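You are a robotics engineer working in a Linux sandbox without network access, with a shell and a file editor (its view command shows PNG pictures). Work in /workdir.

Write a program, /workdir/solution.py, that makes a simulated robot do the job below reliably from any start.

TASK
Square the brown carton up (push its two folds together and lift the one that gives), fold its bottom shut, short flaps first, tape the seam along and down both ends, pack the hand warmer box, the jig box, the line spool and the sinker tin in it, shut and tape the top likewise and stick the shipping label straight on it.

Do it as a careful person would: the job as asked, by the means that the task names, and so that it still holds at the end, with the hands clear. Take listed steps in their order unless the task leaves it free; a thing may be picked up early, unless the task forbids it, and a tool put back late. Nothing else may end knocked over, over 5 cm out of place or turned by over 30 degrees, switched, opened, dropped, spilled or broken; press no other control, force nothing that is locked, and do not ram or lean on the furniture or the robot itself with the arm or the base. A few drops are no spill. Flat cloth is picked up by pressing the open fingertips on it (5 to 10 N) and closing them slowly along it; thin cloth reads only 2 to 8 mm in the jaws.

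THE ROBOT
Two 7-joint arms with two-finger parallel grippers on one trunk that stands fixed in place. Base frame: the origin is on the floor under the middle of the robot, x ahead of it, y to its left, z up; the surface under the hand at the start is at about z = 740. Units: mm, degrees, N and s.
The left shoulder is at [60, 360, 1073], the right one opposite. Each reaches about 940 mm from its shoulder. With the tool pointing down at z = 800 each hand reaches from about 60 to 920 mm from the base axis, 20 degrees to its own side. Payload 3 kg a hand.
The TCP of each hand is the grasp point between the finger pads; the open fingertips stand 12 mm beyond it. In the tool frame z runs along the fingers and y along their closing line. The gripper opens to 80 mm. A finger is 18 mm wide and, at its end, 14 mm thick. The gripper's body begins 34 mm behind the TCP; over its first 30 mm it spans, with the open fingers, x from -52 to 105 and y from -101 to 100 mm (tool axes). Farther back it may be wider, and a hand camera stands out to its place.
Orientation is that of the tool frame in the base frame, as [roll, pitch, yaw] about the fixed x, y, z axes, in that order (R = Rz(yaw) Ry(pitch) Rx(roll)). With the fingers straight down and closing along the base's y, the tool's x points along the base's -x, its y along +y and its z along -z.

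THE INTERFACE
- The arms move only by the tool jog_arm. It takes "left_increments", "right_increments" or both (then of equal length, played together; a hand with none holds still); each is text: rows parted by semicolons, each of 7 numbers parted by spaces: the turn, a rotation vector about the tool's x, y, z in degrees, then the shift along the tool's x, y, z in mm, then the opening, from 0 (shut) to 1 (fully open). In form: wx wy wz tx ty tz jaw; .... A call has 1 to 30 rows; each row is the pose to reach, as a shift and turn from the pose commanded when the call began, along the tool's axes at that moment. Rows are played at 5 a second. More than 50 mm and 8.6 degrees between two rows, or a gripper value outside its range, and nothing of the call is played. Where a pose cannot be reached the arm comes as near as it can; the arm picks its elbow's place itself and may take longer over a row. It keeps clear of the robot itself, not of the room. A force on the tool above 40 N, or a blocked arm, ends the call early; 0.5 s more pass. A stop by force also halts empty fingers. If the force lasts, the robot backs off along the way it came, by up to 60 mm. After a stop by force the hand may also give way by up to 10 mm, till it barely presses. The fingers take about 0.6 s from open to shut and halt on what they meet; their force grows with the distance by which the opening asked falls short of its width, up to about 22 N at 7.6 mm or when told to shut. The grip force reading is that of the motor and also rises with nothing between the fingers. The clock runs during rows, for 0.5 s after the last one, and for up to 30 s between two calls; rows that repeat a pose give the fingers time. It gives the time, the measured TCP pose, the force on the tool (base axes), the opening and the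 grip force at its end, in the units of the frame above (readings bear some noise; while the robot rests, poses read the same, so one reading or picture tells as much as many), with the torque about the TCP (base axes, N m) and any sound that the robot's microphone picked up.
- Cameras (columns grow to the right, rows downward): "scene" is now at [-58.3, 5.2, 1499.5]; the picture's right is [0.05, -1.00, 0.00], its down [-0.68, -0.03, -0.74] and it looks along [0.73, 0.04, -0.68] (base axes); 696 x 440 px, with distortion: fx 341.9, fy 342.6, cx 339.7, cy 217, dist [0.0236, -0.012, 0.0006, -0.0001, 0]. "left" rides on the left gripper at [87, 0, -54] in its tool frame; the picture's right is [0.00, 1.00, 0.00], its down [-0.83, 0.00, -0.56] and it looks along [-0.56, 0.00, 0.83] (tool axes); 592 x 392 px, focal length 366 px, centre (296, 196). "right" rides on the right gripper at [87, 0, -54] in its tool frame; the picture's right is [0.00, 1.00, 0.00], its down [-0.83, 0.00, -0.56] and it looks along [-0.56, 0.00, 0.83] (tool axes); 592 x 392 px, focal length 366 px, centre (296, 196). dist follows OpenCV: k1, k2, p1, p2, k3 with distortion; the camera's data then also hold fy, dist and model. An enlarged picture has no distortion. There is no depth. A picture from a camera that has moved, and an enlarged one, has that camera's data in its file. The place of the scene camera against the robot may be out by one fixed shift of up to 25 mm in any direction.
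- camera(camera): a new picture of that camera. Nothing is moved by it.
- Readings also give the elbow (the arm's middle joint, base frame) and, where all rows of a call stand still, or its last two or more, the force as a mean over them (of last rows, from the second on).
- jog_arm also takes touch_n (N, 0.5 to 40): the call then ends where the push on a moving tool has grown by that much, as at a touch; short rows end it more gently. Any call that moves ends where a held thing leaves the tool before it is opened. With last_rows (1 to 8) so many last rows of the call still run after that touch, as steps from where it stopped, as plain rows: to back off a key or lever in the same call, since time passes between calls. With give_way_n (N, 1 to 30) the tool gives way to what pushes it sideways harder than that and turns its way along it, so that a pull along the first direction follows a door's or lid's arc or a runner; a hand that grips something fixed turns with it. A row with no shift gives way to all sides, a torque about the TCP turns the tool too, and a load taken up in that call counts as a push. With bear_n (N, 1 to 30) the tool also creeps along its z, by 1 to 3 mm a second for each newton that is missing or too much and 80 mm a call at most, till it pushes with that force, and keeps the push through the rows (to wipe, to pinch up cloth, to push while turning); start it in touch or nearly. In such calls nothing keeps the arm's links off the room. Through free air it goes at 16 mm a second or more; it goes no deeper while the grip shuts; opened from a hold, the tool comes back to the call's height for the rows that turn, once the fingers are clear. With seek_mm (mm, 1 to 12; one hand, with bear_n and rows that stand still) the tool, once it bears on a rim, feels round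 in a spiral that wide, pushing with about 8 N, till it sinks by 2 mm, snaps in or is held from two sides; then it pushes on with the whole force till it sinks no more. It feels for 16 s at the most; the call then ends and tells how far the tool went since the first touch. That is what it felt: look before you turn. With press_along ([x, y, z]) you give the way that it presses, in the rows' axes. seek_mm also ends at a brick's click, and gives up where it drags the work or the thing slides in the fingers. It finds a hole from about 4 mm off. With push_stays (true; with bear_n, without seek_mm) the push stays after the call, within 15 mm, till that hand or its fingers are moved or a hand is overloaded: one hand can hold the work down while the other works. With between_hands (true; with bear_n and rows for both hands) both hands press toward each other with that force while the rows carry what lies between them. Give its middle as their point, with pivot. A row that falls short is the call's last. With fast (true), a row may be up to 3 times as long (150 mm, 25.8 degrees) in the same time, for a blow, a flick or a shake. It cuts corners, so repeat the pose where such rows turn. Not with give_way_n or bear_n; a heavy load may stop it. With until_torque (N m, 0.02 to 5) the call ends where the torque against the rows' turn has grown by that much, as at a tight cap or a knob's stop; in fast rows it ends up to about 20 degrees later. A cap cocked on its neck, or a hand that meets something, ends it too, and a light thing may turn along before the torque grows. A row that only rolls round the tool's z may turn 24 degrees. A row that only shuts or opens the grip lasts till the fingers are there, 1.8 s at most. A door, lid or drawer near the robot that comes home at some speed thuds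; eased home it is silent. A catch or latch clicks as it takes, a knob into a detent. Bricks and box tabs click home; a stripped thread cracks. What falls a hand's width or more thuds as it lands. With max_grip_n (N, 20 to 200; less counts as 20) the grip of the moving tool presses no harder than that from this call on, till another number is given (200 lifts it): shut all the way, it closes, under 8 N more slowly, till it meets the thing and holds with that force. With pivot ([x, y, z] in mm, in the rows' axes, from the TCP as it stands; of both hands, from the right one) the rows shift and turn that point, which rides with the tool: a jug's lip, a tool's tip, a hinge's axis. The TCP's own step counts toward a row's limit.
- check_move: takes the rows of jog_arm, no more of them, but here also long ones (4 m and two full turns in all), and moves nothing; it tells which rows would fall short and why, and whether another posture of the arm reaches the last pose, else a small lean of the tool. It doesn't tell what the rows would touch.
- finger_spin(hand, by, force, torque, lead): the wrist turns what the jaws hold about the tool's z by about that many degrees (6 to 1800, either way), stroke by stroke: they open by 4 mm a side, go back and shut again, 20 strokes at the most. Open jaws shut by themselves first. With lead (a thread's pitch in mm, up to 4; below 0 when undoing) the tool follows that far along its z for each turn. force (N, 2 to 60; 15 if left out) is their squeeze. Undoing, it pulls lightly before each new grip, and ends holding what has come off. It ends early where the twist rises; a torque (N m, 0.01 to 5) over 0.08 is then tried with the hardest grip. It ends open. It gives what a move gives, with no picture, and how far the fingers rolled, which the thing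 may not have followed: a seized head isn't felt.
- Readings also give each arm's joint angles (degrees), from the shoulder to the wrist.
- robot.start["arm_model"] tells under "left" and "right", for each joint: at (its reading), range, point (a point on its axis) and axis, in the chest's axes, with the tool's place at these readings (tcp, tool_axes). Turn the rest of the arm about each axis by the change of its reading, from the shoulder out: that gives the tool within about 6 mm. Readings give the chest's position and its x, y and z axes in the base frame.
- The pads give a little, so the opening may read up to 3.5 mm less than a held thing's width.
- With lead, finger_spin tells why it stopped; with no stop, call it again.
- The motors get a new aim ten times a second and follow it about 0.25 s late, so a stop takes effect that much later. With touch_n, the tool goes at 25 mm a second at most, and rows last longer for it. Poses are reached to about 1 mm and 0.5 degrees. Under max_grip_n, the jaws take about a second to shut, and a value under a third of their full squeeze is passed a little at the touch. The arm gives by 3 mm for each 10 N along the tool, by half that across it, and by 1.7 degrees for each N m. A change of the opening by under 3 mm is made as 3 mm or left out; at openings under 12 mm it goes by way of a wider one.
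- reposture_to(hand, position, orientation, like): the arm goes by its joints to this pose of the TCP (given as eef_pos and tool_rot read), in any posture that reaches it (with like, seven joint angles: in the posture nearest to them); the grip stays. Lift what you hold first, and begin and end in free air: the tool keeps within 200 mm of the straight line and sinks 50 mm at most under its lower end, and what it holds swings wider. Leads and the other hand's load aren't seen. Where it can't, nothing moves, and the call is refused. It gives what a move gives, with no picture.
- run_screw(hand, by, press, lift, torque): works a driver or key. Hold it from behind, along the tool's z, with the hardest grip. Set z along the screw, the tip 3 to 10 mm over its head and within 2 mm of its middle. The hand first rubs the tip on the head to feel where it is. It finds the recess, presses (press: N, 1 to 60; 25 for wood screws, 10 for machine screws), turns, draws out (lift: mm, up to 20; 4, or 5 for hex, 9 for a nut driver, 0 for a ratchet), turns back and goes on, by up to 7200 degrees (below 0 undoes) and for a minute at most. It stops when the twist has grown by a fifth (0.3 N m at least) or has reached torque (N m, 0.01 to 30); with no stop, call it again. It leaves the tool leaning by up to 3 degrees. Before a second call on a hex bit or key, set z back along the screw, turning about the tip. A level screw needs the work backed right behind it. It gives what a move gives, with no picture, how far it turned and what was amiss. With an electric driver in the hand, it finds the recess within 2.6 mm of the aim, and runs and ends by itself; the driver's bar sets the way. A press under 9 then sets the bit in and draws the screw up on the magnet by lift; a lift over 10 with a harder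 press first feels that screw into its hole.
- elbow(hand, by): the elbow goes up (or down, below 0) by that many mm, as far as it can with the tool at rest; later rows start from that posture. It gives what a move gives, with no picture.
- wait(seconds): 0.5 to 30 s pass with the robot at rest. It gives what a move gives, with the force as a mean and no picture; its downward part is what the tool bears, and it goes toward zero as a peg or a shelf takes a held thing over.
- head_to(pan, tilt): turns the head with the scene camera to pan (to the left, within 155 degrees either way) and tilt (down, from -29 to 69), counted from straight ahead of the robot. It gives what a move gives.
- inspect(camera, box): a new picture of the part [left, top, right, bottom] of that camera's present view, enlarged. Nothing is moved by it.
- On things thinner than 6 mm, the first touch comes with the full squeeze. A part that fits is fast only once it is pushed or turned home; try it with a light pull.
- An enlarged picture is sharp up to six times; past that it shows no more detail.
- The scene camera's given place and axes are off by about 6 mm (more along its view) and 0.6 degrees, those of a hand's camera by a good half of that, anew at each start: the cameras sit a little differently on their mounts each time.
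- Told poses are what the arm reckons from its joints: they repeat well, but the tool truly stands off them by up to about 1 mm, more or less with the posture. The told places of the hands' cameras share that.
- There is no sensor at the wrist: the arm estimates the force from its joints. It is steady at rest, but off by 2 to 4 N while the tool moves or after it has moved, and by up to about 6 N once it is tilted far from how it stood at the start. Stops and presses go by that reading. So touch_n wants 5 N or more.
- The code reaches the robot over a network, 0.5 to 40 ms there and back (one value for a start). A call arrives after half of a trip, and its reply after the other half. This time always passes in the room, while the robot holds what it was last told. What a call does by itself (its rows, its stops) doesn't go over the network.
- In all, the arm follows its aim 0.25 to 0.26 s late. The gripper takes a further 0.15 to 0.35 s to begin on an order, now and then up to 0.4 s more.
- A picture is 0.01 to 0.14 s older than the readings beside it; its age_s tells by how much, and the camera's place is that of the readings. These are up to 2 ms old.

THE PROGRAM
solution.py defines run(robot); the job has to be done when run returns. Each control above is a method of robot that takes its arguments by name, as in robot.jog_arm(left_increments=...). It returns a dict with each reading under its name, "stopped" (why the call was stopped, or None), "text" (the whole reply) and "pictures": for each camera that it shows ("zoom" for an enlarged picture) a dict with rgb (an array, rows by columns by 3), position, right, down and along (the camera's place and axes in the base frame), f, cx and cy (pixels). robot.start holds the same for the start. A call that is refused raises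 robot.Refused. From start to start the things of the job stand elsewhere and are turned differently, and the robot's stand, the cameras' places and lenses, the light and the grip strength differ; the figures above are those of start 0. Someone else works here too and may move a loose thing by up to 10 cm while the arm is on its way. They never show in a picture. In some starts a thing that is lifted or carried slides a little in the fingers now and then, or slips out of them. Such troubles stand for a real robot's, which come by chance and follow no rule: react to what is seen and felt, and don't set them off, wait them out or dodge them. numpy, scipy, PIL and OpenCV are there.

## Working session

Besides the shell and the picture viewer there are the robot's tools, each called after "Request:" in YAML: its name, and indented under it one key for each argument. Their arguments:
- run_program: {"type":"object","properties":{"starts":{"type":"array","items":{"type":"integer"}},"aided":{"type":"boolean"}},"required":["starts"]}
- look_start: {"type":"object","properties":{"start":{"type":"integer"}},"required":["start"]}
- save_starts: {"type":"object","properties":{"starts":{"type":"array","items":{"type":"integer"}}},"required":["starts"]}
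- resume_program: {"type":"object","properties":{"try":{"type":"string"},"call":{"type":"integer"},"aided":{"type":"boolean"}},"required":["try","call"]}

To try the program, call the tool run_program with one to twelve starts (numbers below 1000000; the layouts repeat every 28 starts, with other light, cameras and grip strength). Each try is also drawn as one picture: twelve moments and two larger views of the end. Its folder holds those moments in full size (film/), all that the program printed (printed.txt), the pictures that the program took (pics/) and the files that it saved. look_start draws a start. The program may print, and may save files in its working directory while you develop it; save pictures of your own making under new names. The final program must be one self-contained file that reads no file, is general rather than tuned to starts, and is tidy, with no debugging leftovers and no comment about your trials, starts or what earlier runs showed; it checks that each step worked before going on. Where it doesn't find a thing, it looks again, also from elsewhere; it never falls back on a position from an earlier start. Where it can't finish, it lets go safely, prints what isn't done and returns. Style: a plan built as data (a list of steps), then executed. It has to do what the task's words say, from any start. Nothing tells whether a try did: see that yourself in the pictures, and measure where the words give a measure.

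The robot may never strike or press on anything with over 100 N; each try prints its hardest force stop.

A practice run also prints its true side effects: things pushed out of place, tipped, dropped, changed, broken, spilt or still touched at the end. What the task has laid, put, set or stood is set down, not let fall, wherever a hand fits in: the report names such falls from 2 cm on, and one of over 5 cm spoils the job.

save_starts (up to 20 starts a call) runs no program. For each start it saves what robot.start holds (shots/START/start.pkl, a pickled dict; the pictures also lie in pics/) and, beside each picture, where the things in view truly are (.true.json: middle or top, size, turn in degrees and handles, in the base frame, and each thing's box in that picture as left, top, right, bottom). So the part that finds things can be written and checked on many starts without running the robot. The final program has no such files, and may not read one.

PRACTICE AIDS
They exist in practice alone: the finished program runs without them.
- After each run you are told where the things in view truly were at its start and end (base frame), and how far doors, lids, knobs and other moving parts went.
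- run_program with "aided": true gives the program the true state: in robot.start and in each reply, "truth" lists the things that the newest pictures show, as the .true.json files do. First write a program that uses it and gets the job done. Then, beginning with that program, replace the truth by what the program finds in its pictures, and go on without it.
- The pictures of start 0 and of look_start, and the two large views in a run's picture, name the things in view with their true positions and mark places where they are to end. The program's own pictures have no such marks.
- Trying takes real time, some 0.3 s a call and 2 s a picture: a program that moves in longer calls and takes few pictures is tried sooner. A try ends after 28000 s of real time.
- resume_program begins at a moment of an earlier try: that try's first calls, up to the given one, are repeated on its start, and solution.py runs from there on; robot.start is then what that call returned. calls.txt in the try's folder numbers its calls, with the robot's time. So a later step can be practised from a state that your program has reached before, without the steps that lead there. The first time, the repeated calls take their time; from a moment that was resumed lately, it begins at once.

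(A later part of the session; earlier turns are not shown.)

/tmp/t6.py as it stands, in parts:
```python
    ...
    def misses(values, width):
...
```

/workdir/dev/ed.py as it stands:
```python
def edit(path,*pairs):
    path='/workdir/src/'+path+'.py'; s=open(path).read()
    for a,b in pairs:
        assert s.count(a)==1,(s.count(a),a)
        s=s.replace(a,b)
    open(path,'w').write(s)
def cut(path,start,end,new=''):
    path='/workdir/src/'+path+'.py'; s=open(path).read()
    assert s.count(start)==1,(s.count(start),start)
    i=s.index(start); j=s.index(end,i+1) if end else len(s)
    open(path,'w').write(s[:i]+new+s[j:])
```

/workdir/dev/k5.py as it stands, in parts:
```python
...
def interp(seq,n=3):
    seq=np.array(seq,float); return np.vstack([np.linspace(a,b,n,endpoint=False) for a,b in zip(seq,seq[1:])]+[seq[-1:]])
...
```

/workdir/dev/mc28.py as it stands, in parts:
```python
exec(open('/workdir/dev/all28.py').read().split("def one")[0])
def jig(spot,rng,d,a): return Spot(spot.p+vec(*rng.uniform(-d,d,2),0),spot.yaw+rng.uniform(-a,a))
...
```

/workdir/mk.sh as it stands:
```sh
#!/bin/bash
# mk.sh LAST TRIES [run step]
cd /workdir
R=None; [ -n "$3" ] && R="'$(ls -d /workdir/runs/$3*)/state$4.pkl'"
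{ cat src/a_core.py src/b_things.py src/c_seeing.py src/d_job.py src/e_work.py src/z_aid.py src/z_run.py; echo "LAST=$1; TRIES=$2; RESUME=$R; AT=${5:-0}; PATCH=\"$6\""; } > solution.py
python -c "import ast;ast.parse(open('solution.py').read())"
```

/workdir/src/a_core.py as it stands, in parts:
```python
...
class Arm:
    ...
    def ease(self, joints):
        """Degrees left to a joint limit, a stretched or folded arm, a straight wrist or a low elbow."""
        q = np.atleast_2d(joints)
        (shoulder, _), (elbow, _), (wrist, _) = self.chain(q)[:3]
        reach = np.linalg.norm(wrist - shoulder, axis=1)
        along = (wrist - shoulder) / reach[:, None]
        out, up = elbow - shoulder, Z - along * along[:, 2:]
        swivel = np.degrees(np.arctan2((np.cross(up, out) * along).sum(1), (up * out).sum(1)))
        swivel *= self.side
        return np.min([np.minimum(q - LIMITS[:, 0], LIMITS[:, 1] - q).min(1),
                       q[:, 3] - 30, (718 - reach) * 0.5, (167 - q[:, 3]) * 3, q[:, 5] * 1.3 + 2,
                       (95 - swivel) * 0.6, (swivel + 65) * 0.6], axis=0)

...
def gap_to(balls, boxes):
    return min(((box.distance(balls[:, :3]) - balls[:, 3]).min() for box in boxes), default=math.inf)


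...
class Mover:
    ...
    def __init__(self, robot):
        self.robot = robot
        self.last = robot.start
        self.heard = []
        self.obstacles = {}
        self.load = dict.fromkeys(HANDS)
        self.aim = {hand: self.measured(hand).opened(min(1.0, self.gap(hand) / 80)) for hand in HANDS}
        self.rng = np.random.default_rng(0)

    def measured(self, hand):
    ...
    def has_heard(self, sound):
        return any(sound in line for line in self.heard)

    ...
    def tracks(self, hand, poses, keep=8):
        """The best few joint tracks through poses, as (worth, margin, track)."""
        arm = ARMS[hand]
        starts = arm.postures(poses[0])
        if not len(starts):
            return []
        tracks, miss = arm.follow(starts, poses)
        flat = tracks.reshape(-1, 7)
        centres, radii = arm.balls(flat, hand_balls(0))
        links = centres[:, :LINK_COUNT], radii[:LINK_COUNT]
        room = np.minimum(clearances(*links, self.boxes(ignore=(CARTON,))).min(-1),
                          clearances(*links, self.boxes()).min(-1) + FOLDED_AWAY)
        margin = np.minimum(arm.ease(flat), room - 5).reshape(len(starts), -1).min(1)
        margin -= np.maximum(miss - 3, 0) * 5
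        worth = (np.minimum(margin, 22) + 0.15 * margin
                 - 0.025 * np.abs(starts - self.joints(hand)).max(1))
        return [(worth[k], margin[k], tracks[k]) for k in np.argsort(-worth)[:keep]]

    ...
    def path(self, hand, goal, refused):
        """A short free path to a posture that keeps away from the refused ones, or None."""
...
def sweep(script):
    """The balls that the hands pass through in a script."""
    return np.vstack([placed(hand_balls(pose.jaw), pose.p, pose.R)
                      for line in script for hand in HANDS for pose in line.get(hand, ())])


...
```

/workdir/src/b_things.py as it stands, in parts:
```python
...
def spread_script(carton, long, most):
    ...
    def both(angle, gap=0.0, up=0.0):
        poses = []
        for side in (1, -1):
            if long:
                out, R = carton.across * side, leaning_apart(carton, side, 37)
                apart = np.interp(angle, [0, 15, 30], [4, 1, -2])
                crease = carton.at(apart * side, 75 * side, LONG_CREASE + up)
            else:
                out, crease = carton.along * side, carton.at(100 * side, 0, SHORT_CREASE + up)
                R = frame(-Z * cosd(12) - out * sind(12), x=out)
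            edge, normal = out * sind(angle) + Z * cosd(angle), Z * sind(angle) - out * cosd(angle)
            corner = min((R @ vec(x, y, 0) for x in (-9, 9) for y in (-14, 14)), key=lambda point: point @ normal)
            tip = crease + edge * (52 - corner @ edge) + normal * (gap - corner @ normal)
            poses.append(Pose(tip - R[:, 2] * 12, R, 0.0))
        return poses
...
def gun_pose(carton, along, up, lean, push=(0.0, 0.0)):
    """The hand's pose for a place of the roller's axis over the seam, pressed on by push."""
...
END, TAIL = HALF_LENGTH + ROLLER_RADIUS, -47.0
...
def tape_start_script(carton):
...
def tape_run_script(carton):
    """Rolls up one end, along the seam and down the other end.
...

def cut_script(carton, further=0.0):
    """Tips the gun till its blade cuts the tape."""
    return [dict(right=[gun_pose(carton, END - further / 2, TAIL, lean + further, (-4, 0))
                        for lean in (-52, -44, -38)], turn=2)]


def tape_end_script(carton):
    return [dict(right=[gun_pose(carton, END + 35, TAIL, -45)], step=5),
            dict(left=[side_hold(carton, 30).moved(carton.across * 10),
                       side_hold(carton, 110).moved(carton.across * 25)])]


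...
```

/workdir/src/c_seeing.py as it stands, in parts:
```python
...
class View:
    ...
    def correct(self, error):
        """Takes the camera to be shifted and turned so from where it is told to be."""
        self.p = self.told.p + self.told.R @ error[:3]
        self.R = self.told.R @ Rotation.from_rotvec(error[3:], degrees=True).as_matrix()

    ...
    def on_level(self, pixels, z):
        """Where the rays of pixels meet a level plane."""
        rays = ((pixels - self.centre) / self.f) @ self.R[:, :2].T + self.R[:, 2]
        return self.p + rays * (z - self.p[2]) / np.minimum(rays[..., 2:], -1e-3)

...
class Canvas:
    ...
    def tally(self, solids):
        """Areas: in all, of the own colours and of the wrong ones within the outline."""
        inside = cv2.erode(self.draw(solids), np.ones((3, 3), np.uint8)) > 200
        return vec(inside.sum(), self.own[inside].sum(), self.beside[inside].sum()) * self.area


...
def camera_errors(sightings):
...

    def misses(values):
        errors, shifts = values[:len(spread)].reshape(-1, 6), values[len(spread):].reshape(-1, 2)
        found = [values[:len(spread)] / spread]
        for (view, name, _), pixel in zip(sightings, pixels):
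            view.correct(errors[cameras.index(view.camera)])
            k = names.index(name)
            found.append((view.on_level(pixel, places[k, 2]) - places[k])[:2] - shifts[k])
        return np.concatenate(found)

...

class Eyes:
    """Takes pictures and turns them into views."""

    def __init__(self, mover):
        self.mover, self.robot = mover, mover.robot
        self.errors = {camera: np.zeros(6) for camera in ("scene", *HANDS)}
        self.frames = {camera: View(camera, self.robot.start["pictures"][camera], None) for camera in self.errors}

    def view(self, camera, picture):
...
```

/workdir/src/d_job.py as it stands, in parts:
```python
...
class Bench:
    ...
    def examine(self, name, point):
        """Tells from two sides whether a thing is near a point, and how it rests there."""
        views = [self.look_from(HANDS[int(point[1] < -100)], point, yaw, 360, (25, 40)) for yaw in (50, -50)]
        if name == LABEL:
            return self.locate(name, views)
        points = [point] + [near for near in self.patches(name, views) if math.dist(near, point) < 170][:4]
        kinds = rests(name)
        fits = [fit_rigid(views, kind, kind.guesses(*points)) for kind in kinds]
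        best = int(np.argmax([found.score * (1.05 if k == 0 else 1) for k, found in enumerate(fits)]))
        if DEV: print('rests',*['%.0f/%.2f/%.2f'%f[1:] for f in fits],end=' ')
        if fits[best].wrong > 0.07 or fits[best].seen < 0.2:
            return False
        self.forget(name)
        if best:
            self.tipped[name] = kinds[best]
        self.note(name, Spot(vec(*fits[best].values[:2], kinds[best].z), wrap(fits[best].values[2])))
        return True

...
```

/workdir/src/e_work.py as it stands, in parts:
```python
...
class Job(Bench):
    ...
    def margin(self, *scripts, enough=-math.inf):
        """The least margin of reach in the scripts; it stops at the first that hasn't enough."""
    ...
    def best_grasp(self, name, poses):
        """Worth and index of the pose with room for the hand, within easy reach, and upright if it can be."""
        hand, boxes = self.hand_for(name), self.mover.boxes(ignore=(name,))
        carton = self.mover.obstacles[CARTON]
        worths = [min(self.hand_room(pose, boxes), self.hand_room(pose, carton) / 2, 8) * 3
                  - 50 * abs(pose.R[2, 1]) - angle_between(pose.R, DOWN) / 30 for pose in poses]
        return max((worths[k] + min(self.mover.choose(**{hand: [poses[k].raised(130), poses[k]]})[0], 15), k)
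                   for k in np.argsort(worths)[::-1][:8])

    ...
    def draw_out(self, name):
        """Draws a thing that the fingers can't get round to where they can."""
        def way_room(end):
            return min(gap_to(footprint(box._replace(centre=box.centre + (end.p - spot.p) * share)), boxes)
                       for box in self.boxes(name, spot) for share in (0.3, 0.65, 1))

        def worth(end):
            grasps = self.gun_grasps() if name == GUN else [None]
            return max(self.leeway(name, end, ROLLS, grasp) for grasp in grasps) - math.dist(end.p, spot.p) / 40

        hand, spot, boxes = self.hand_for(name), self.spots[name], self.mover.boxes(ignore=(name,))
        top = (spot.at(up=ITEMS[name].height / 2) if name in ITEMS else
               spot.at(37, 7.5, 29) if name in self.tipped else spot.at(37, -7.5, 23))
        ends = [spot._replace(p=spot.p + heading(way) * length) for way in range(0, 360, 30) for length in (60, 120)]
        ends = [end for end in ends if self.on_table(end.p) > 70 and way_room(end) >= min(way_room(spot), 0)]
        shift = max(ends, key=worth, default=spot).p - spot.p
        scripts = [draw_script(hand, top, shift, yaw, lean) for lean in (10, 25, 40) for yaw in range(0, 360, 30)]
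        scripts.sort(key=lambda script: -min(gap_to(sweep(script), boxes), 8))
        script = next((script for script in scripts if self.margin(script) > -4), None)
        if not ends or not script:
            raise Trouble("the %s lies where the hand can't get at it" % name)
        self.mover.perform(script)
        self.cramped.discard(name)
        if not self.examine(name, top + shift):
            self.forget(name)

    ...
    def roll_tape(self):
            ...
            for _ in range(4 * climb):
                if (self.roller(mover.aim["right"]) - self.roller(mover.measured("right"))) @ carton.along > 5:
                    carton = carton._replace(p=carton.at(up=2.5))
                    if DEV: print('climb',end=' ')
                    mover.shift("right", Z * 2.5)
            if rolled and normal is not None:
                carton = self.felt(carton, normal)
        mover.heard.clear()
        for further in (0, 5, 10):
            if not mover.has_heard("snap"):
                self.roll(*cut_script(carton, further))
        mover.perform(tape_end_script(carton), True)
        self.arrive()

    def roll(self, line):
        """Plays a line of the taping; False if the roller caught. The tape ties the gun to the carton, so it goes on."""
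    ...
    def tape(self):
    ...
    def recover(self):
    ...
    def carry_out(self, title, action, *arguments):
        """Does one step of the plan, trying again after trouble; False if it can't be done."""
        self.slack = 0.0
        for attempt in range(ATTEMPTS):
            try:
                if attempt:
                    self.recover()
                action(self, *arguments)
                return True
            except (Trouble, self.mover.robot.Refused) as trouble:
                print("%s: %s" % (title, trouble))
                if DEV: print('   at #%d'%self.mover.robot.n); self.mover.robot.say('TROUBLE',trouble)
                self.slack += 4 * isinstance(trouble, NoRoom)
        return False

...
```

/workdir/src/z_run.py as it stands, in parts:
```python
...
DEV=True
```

```bash
cd /workdir && cat > /tmp/e6.py <<'E'
import sys; sys.path.insert(0,'/workdir/dev')
from ed import *
edit('b_things',("""            tip = crease + edge * (52 - corner @ edge) + normal * (gap - corner @ normal)
""","""            radius = np.interp(angle, [0, 20], [57, 52])
            tip = crease + edge * (radius - corner @ edge) + normal * (gap - corner @ normal)
"""))
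cut('b_things','def cut_script','def tape_end_script','''def cut_script(carton):
    """Tips the gun, a little in each line, so that its blade cuts the tape."""
    return [dict(right=[gun_pose(carton, END - max(lean + 38, 0) / 2, TAIL, lean, (-4, 0))], turn=2)
            for lean in (-52, -48, -45, -42, -39, -36, -32, -28)]


''')
edit('b_things',("cut_script(carton)\n","cut_script(carton)[:5]\n") if "cut_script(carton)\n" in open('/workdir/src/b_things.py').read() else ("+ cut_script(carton)","+ cut_script(carton)[:5:2]"))
edit('e_work',("""        for further in (0, 5, 10):
            if not mover.has_heard("snap"):
                self.roll(*cut_script(carton, further))
""","""        for line in cut_script(carton):
            if not mover.has_heard("snap"):
                if DEV: print('c',end='')
                self.roll(line)
"""),
("""        scripts.sort(key=lambda script: -min(gap_to(sweep(script), boxes), 8))
        script = next((script for script in scripts if self.margin(script) > -4), None)
        if not ends or not script:
""","""        worths = [min(gap_to(sweep(script), boxes), 8) + min(self.margin(script), 10) for script in scripts]
        script = scripts[np.argmax(worths + self.mover.whim(len(scripts)))]
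        if not ends or self.margin(script) < -4:
"""),
("""        return max((worths[k] + min(""","""        worths += self.mover.whim(len(poses))
        return max((worths[k] + min("""),
("""                if attempt:
                    self.recover()
""","""                self.mover.variety = 2.0 * max(attempt - 1, 0)
                if attempt:
                    self.recover()
"""))
edit('a_core',("""        self.rng = np.random.default_rng(0)
""","""        self.rng, self.variety = np.random.default_rng(0), 0.0

    def whim(self, count):
        \"\"\"Chance additions to the worths of some options, so that what keeps failing is tried in other ways.\"\"\"
        return self.rng.normal(0, self.variety, count)
"""),
("""        worth = (np.minimum(margin, 22) + 0.15 * margin
""","""        worth = (np.minimum(margin, 22) + 0.15 * margin + self.whim(len(starts))
"""),
("""q[:, 3] - 30, (718 - reach) * 0.5, (167 - q[:, 3]) * 3, q[:, 5] * 1.3 + 2,
                       (95""","""(718 - reach) * 0.5, (717.5 - reach) * 5, q[:, 3] - 30, (167 - q[:, 3]) * 3,
                       q[:, 5] * 1.3 + 2, (95"""))
cut('c_seeing','    def misses(values):','class Eyes:','''    def misses(values, bound):
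        errors, shifts = values[:len(spread)].reshape(-1, 6), values[len(spread):].reshape(-1, 2)
        found = [values[:len(spread)] / spread]
        for (view, name, _), pixel in zip(sightings, pixels):
            view.correct(errors[cameras.index(view.camera)])
            k = names.index(name)
            miss = (view.on_level(pixel, places[k, 2]) - places[k])[:2] - shifts[k]
            found.append(miss / math.hypot(1, *miss / bound))
        return np.concatenate(found)

    values = np.zeros(len(spread) + 2 * len(names))
    for bound in (30, 10, 4):
        values = least_squares(misses, values, args=(bound,)).x
    return dict(zip(cameras, values[:len(spread)].reshape(-1, 6)))


''')
edit('c_seeing',("np.ones((3, 3), np.uint8)) > 200","np.ones((5, 5), np.uint8)) > 200"))
edit('d_job',("if fits[best].wrong > 0.07 or","if fits[best].wrong > 0.12 or"))
E
python /tmp/e6.py && ./mk.sh 99 8 && sed -n '/^def taping_script/,/^def gun_load/p;/^def topple_script/,$p' src/b_things.py
```

```text
Traceback (most recent call last):
  File "/tmp/e6.py", line 14, in <module>
    edit('b_things',("cut_script(carton)\n","cut_script(carton)[:5]\n") if "cut_script(carton)\n" in open('/workdir/src/b_things.py').read() else ("+ cut_script(carton)","+ cut_script(carton)[:5:2]"))
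    ~~~~^^^^^^^^^^^^^^^^^^^^^^^^^^^^^^^^^^^^^^^^^^^^^^^^^^^^^^^^^^^^^^^^^^^^^^^^^^^^^^^^^^^^^^^^^^^^^^^^^^^^^^^^^^^^^^^^^^^^^^^^^^^^^^^^^^^^^^^^^^^^^^^^^^^^^^^^^^^^^^^^^^^^^^^^^^^^^^^^^^^^^^^^^^^^^^^^
  File "/workdir/dev/ed.py", line 4, in edit
    assert s.count(a)==1,(s.count(a),a)
           ^^^^^^^^^^^^^
AssertionError: (0, '+ cut_script(carton)')
```

```bash
cd /workdir && sed -n '/^def taping_script/,/^def gun_load/p' src/b_things.py
```

```text
def taping_script(carton):
    return [line for part in (tape_start_script, tape_run_script, cut_script, tape_end_script)
            for line in part(carton)]


def gun_load(grasp):
```

```bash
cd /workdir && python - <<'E'
s=open('/tmp/e6.py').read()
i=s.index("edit('b_things',(\"\"\"            tip"); j=s.index("edit('e_work',(\"\"\"        for further")
s=s[:i]+'''edit('b_things',("""    return [line for part in (tape_start_script, tape_run_script, cut_script, tape_end_script)
            for line in part(carton)]
""","""    return tape_start_script(carton) + tape_run_script(carton) + cut_script(carton)[:5:2] + tape_end_script(carton)
"""))
'''+s[j:]
exec(s)
E
./mk.sh 99 8 && sed -n '/^def topple_script/,$p' src/b_things.py;  OMP_NUM_THREADS=1 python dev/all28.py "range(28)" > /tmp/all_after3.txt 2>&1; diff <(sed 's/ [0-9]*s$//' /tmp/all_after2.txt) <(sed 's/ [0-9]*s$//' /tmp/all_after3.txt)
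```

```text
def topple_script(hand, middle, thickness, way, side):
    """Takes a thing that stands on its edge by its top, leans it over that way and lets go."""
    def leaning(angle, up):
        turn = rot(np.cross(Z, way), angle)
        return Pose(foot + turn @ (start.p - foot) + Z * up, turn @ start.R, 0.0)
    aside, foot = np.cross(Z, way) * side, vec(*middle[:2], TABLE) + way * thickness / 2
    start = Pose(middle + Z * (middle[2] - TABLE - 8), frame(-Z * cosd(15) - aside * sind(15), x=aside), 1.0)
    end = leaning(42, 3)
    balls = placed(hand_balls(1.0), end.p, end.R)
    end = end.raised(max(0, TABLE + 8 - (balls[:, 2] - balls[:, 3]).min()))
    return [{hand: [start.raised(90)]}, {hand: [start], "touch": 12}, {hand: [start.opened(0.0)] * 4},
            {hand: [leaning(0, 10), leaning(21, 14), end.raised(8), end], "step": 6, "turn": 4},
            {hand: [end.opened(1.0)] * 4}, {hand: [end.opened(1.0).backed(50)], "step": 8},
            {hand: [end.opened(1.0).backed(60).raised(90)]}]


def draw_script(hand, top, shift, yaw, lean):
    """Presses on a thing's top with the shut fingers and draws it over the table."""
    R = rot(Z, yaw) @ rot(Y, lean) @ DOWN
    start = Pose(top - R @ vec(-9 * np.sign(R[2, 0]), 0, 12), R, 0.0)
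    end = start.moved(shift)
    return [{hand: [start.backed(120).raised(30)]}, {hand: [start.backed(60).raised(8), start.raised(8)], "touch": 12},
            {hand: [start.raised(-2.5)], "step": 3}, {hand: [end.raised(-2.5)], "step": 6},
            {hand: [end.raised(12)], "step": 6}, {hand: [end.backed(120).raised(30)]}]


def item_grasp(item, spot, turn, roll):
    """The hand over an item, closing across it, with the fingertips a little below its top."""
    R = rot(Z, spot.yaw + turn) @ rot(X, roll) @ DOWN
    return Pose(spot.at(up=item.height / 2 - GRIP_DEPTH) - R[:, 2] * 12, R, min(1.0, (item.width + 24) / 80))


def item_load(item):
    reach, z = (item.length - item.width) / 2, item.height / 2 - GRIP_DEPTH + 12
    return rod((-reach, 0, z), (reach, 0, z), item.width / 2 + 6)


def packing_pose(carton, item):
    """The hand, turned along the carton's diagonal and leaning, as it lets go of an item."""
    along, left, yaw, pitch, roll, fall = (7, 39, -62, 21, 17, 22) if item.round else (49, -15, 115, 24, -19, 25)
    place = carton._replace(yaw=carton.yaw + 180 * item.row)
    R = rot(Z, place.yaw + yaw) @ rot(X, roll) @ rot(Y, pitch) @ DOWN
    middle = place.at(along, -left, item.height / 2 + fall - 45)
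    return Pose(middle - R[:, 2] * (item.height / 2 - GRIP_DEPTH + 12), R, 0.0)


def packing_script(carton, item):
    pose = packing_pose(carton, item)
    return [dict(left=[pose.raised(150)]), dict(left=[pose.raised(40)], step=20), dict(left=[pose], step=3, touch=7)]


def label_pose(tip, ahead, tilt, side, jaw):
    """The hand with one finger over and one under the label's end; side tells where its camera is."""
    R = frame(ahead * cosd(tilt) - Z * sind(tilt), x=np.cross(Z, ahead) * side)
    return Pose(tip - R[:, 2] * 12, R, jaw)


def peel_script(label, hand, side):
    """Pinches the end of the label that stands out of the feeder and peels it off upward."""
    near = label_pose(label.at(15 - LABEL_LENGTH / 2, 0, 4), label.along, 44, side, 0.52)
    pinch = zip((0, 0, 1, 5, 10, 14, 18, 22, 25, 26, 26), (0.35,) * 4 + (0.3, 0.2, 0.1, 0, 0, 0, 0))
    shut = near.opened(0.0)
    return [{hand: [near.backed(60).raised(50)]}, {hand: [near.backed(20), near], "touch": 12},
            {hand: [near.raised(up).opened(jaw) for up, jaw in pinch]},
            {hand: [shut.moved(label.along * 10 + Z * 60)], "step": 5},
            {hand: [shut.moved(label.along * -20 + Z * 200)], "step": 10}]


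def held_label(along, aside, turn, droop=0.0):
    """The label's middle and axes in the hand's frame; its z goes toward the free end."""
    R = rot(X, droop) @ rot(Y, turn)
    return Pose(vec(aside, 0, 12) + R[:, 2] * (LABEL_FREE - LABEL_LENGTH / 2 + along), R)


def label_laid(carton, side, hold, slope):
    """The hand with the label's free end on the carton and the label at a slope."""
    end = carton.at(-LABEL_LENGTH / 2, LABEL_OFFSET, 53)
    tip = end + (carton.along * cosd(slope) + Z * sind(slope)) * LABEL_FREE
    p, R, _ = label_pose(tip, -carton.along, 38, side, 0.0)
    held = held_label(*hold)
    return Pose(p + R @ (held_label(0, 0, 0).p - held.R.T @ held.p), R @ held.R.T, 0.0)


def dab(carton, along, up, jaw):
    R = frame(carton.along * sind(20) - Z * cosd(20), x=-carton.along)
    return top_press(carton, along, LABEL_OFFSET, R, jaw, up)


def facing(carton, hand):
    """The carton, with its long axis toward the side of a hand."""
    return carton._replace(yaw=carton.yaw + 180 * (hand == "right"))


def lay_script(carton, hand, side, hold=(0, 0, 0)):
    """Sets the label's free end down, lowers the rest, and holds it there while the fingers let go."""
    carton, helper = facing(carton, hand), other(hand)
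    high, low = (label_laid(carton, side, hold, slope) for slope in (47, 20))
    return [{hand: [high.raised(60)], helper: [dab(carton, -110, 110, 0.45)]},
            {hand: [high.raised(6)], "step": 10}, {hand: [high.raised(-2)], "step": 2},
            {hand: [label_laid(carton, side, hold, slope) for slope in np.linspace(44, 20, 9)]},
            {helper: [dab(carton, -42, 25, 0.45)], "step": 25}, {helper: [dab(carton, -42, -3, 0.45)], "step": 4},
            {hand: [low.opened(0.3)] * 4}, {hand: [low.opened(0.3).moved(carton.along * 40)], "step": 4},
            {hand: [low.opened(0.3).moved(carton.along * 140 + Z * 120)]}]


def dab_script(carton, hand):
    """The other hand presses the label on, place by place; wiping would drag the carton along."""
    carton = facing(carton, hand)
    ways = [[dab(carton, -42, 14, 0.45)]]
    for jaw, places in ((0.45, (-25, -8, 9, 26, 42, 52)), (0.0, (52, 35, 18, 0, -18, -35, -52)), (0.45, (-52,))):
        ways.append([dab(carton, places[0], 14, jaw)] * 4)
        ways.append([dab(carton, along, up, jaw) for along in places for up in (14, 4, -3, -3, -3, 14)])
    return [{other(hand): way} for way in ways + [[dab(carton, -60, 120, 0.45)]]]
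```

```bash
cd /workdir && python - <<'E'
import sys; sys.path.insert(0,'/workdir/dev')
from ed import *
edit('e_work',("""        worths += self.mover.whim(len(poses))
""","""        worths = self.mover.whim(len(poses)) + worths
"""),("np.argmax(worths + self.mover.whim(len(scripts)))","np.argmax(self.mover.whim(len(scripts)) + worths)"))
E
./mk.sh 99 8; for d in runs/0[4-8]*; do [ -f $d/log.txt ] && awk -v d=${d#runs/} '/^# STEP/{s=$3} /held thing left/{printf "%s:%s:%s ", d, s, ($0~/left hand/?"L":"R")}' $d/log.txt; done; echo; ls runs | wc -l
```

```text
056_start6:17:R 056_start6:17:R 057_start6:17:R 057_start6:17:R 058_start6:17:R 058_start6:17:R 060_start6:2:L 060_start6:2:L 060_start6:6:R 060_start6:6:R 060_start6:6:R 060_start6:6:R 061_start14:2:L 061_start14:2:L 067_start3:12:L 067_start3:12:L 067_start4:2:L 067_start4:2:L 067_start4:2:L 067_start4:2:L 067_start4:17:R 067_start4:17:R 069_start4:17:R 069_start4:17:R 070_start4:17:R 070_start4:17:R 074_start10:12:L 074_start10:12:L 074_start13:14:L 074_start13:14:L 074_start13:17:R 074_start13:17:R 074_start9:17:R 074_start9:17:R 075_start9:17:R 075_start9:17:R 075_start9:17:R 075_start9:17:R 076_start9:17:R 076_start9:17:R 076_start9:17:R 076_start9:17:R 077_start13:12:L 077_start13:12:L 077_start13:14:L 077_start13:14:L 077_start15:2:L 077_start15:2:L 077_start2:2:L 077_start2:2:L 077_start3:6:R 077_start3:6:R 077_start3:12:L 077_start3:12:L 077_start3:13:L 077_start3:13:L 077_start4:2:L 077_start4:2:L 077_start4:2:L 077_start4:2:L 077_start4:11:L 077_start4:11:L 077_start4:11:L 077_start4:11:L 077_start4:12:L 077_start4:12:L 078_start23:6:R 078_start23:6:R 078_start23:17:R 078_start23:17:R 078_start25:2:L 078_start25:2:L 078_start25:2:L 078_start25:2:L 078_start25:2:L 078_start25:2:L 078_start27:2:L 078_start27:2:L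 078_start27:17:R 078_start27:17:R 080_start30:2:L 080_start30:2:L 080_start30:6:R 080_start30:6:R 080_start30:11:L 080_start30:11:L 080_start30:17:R 080_start30:17:R 080_start33:17:R 080_start33:17:R 080_start33:17:R 080_start33:17:R 
127
```

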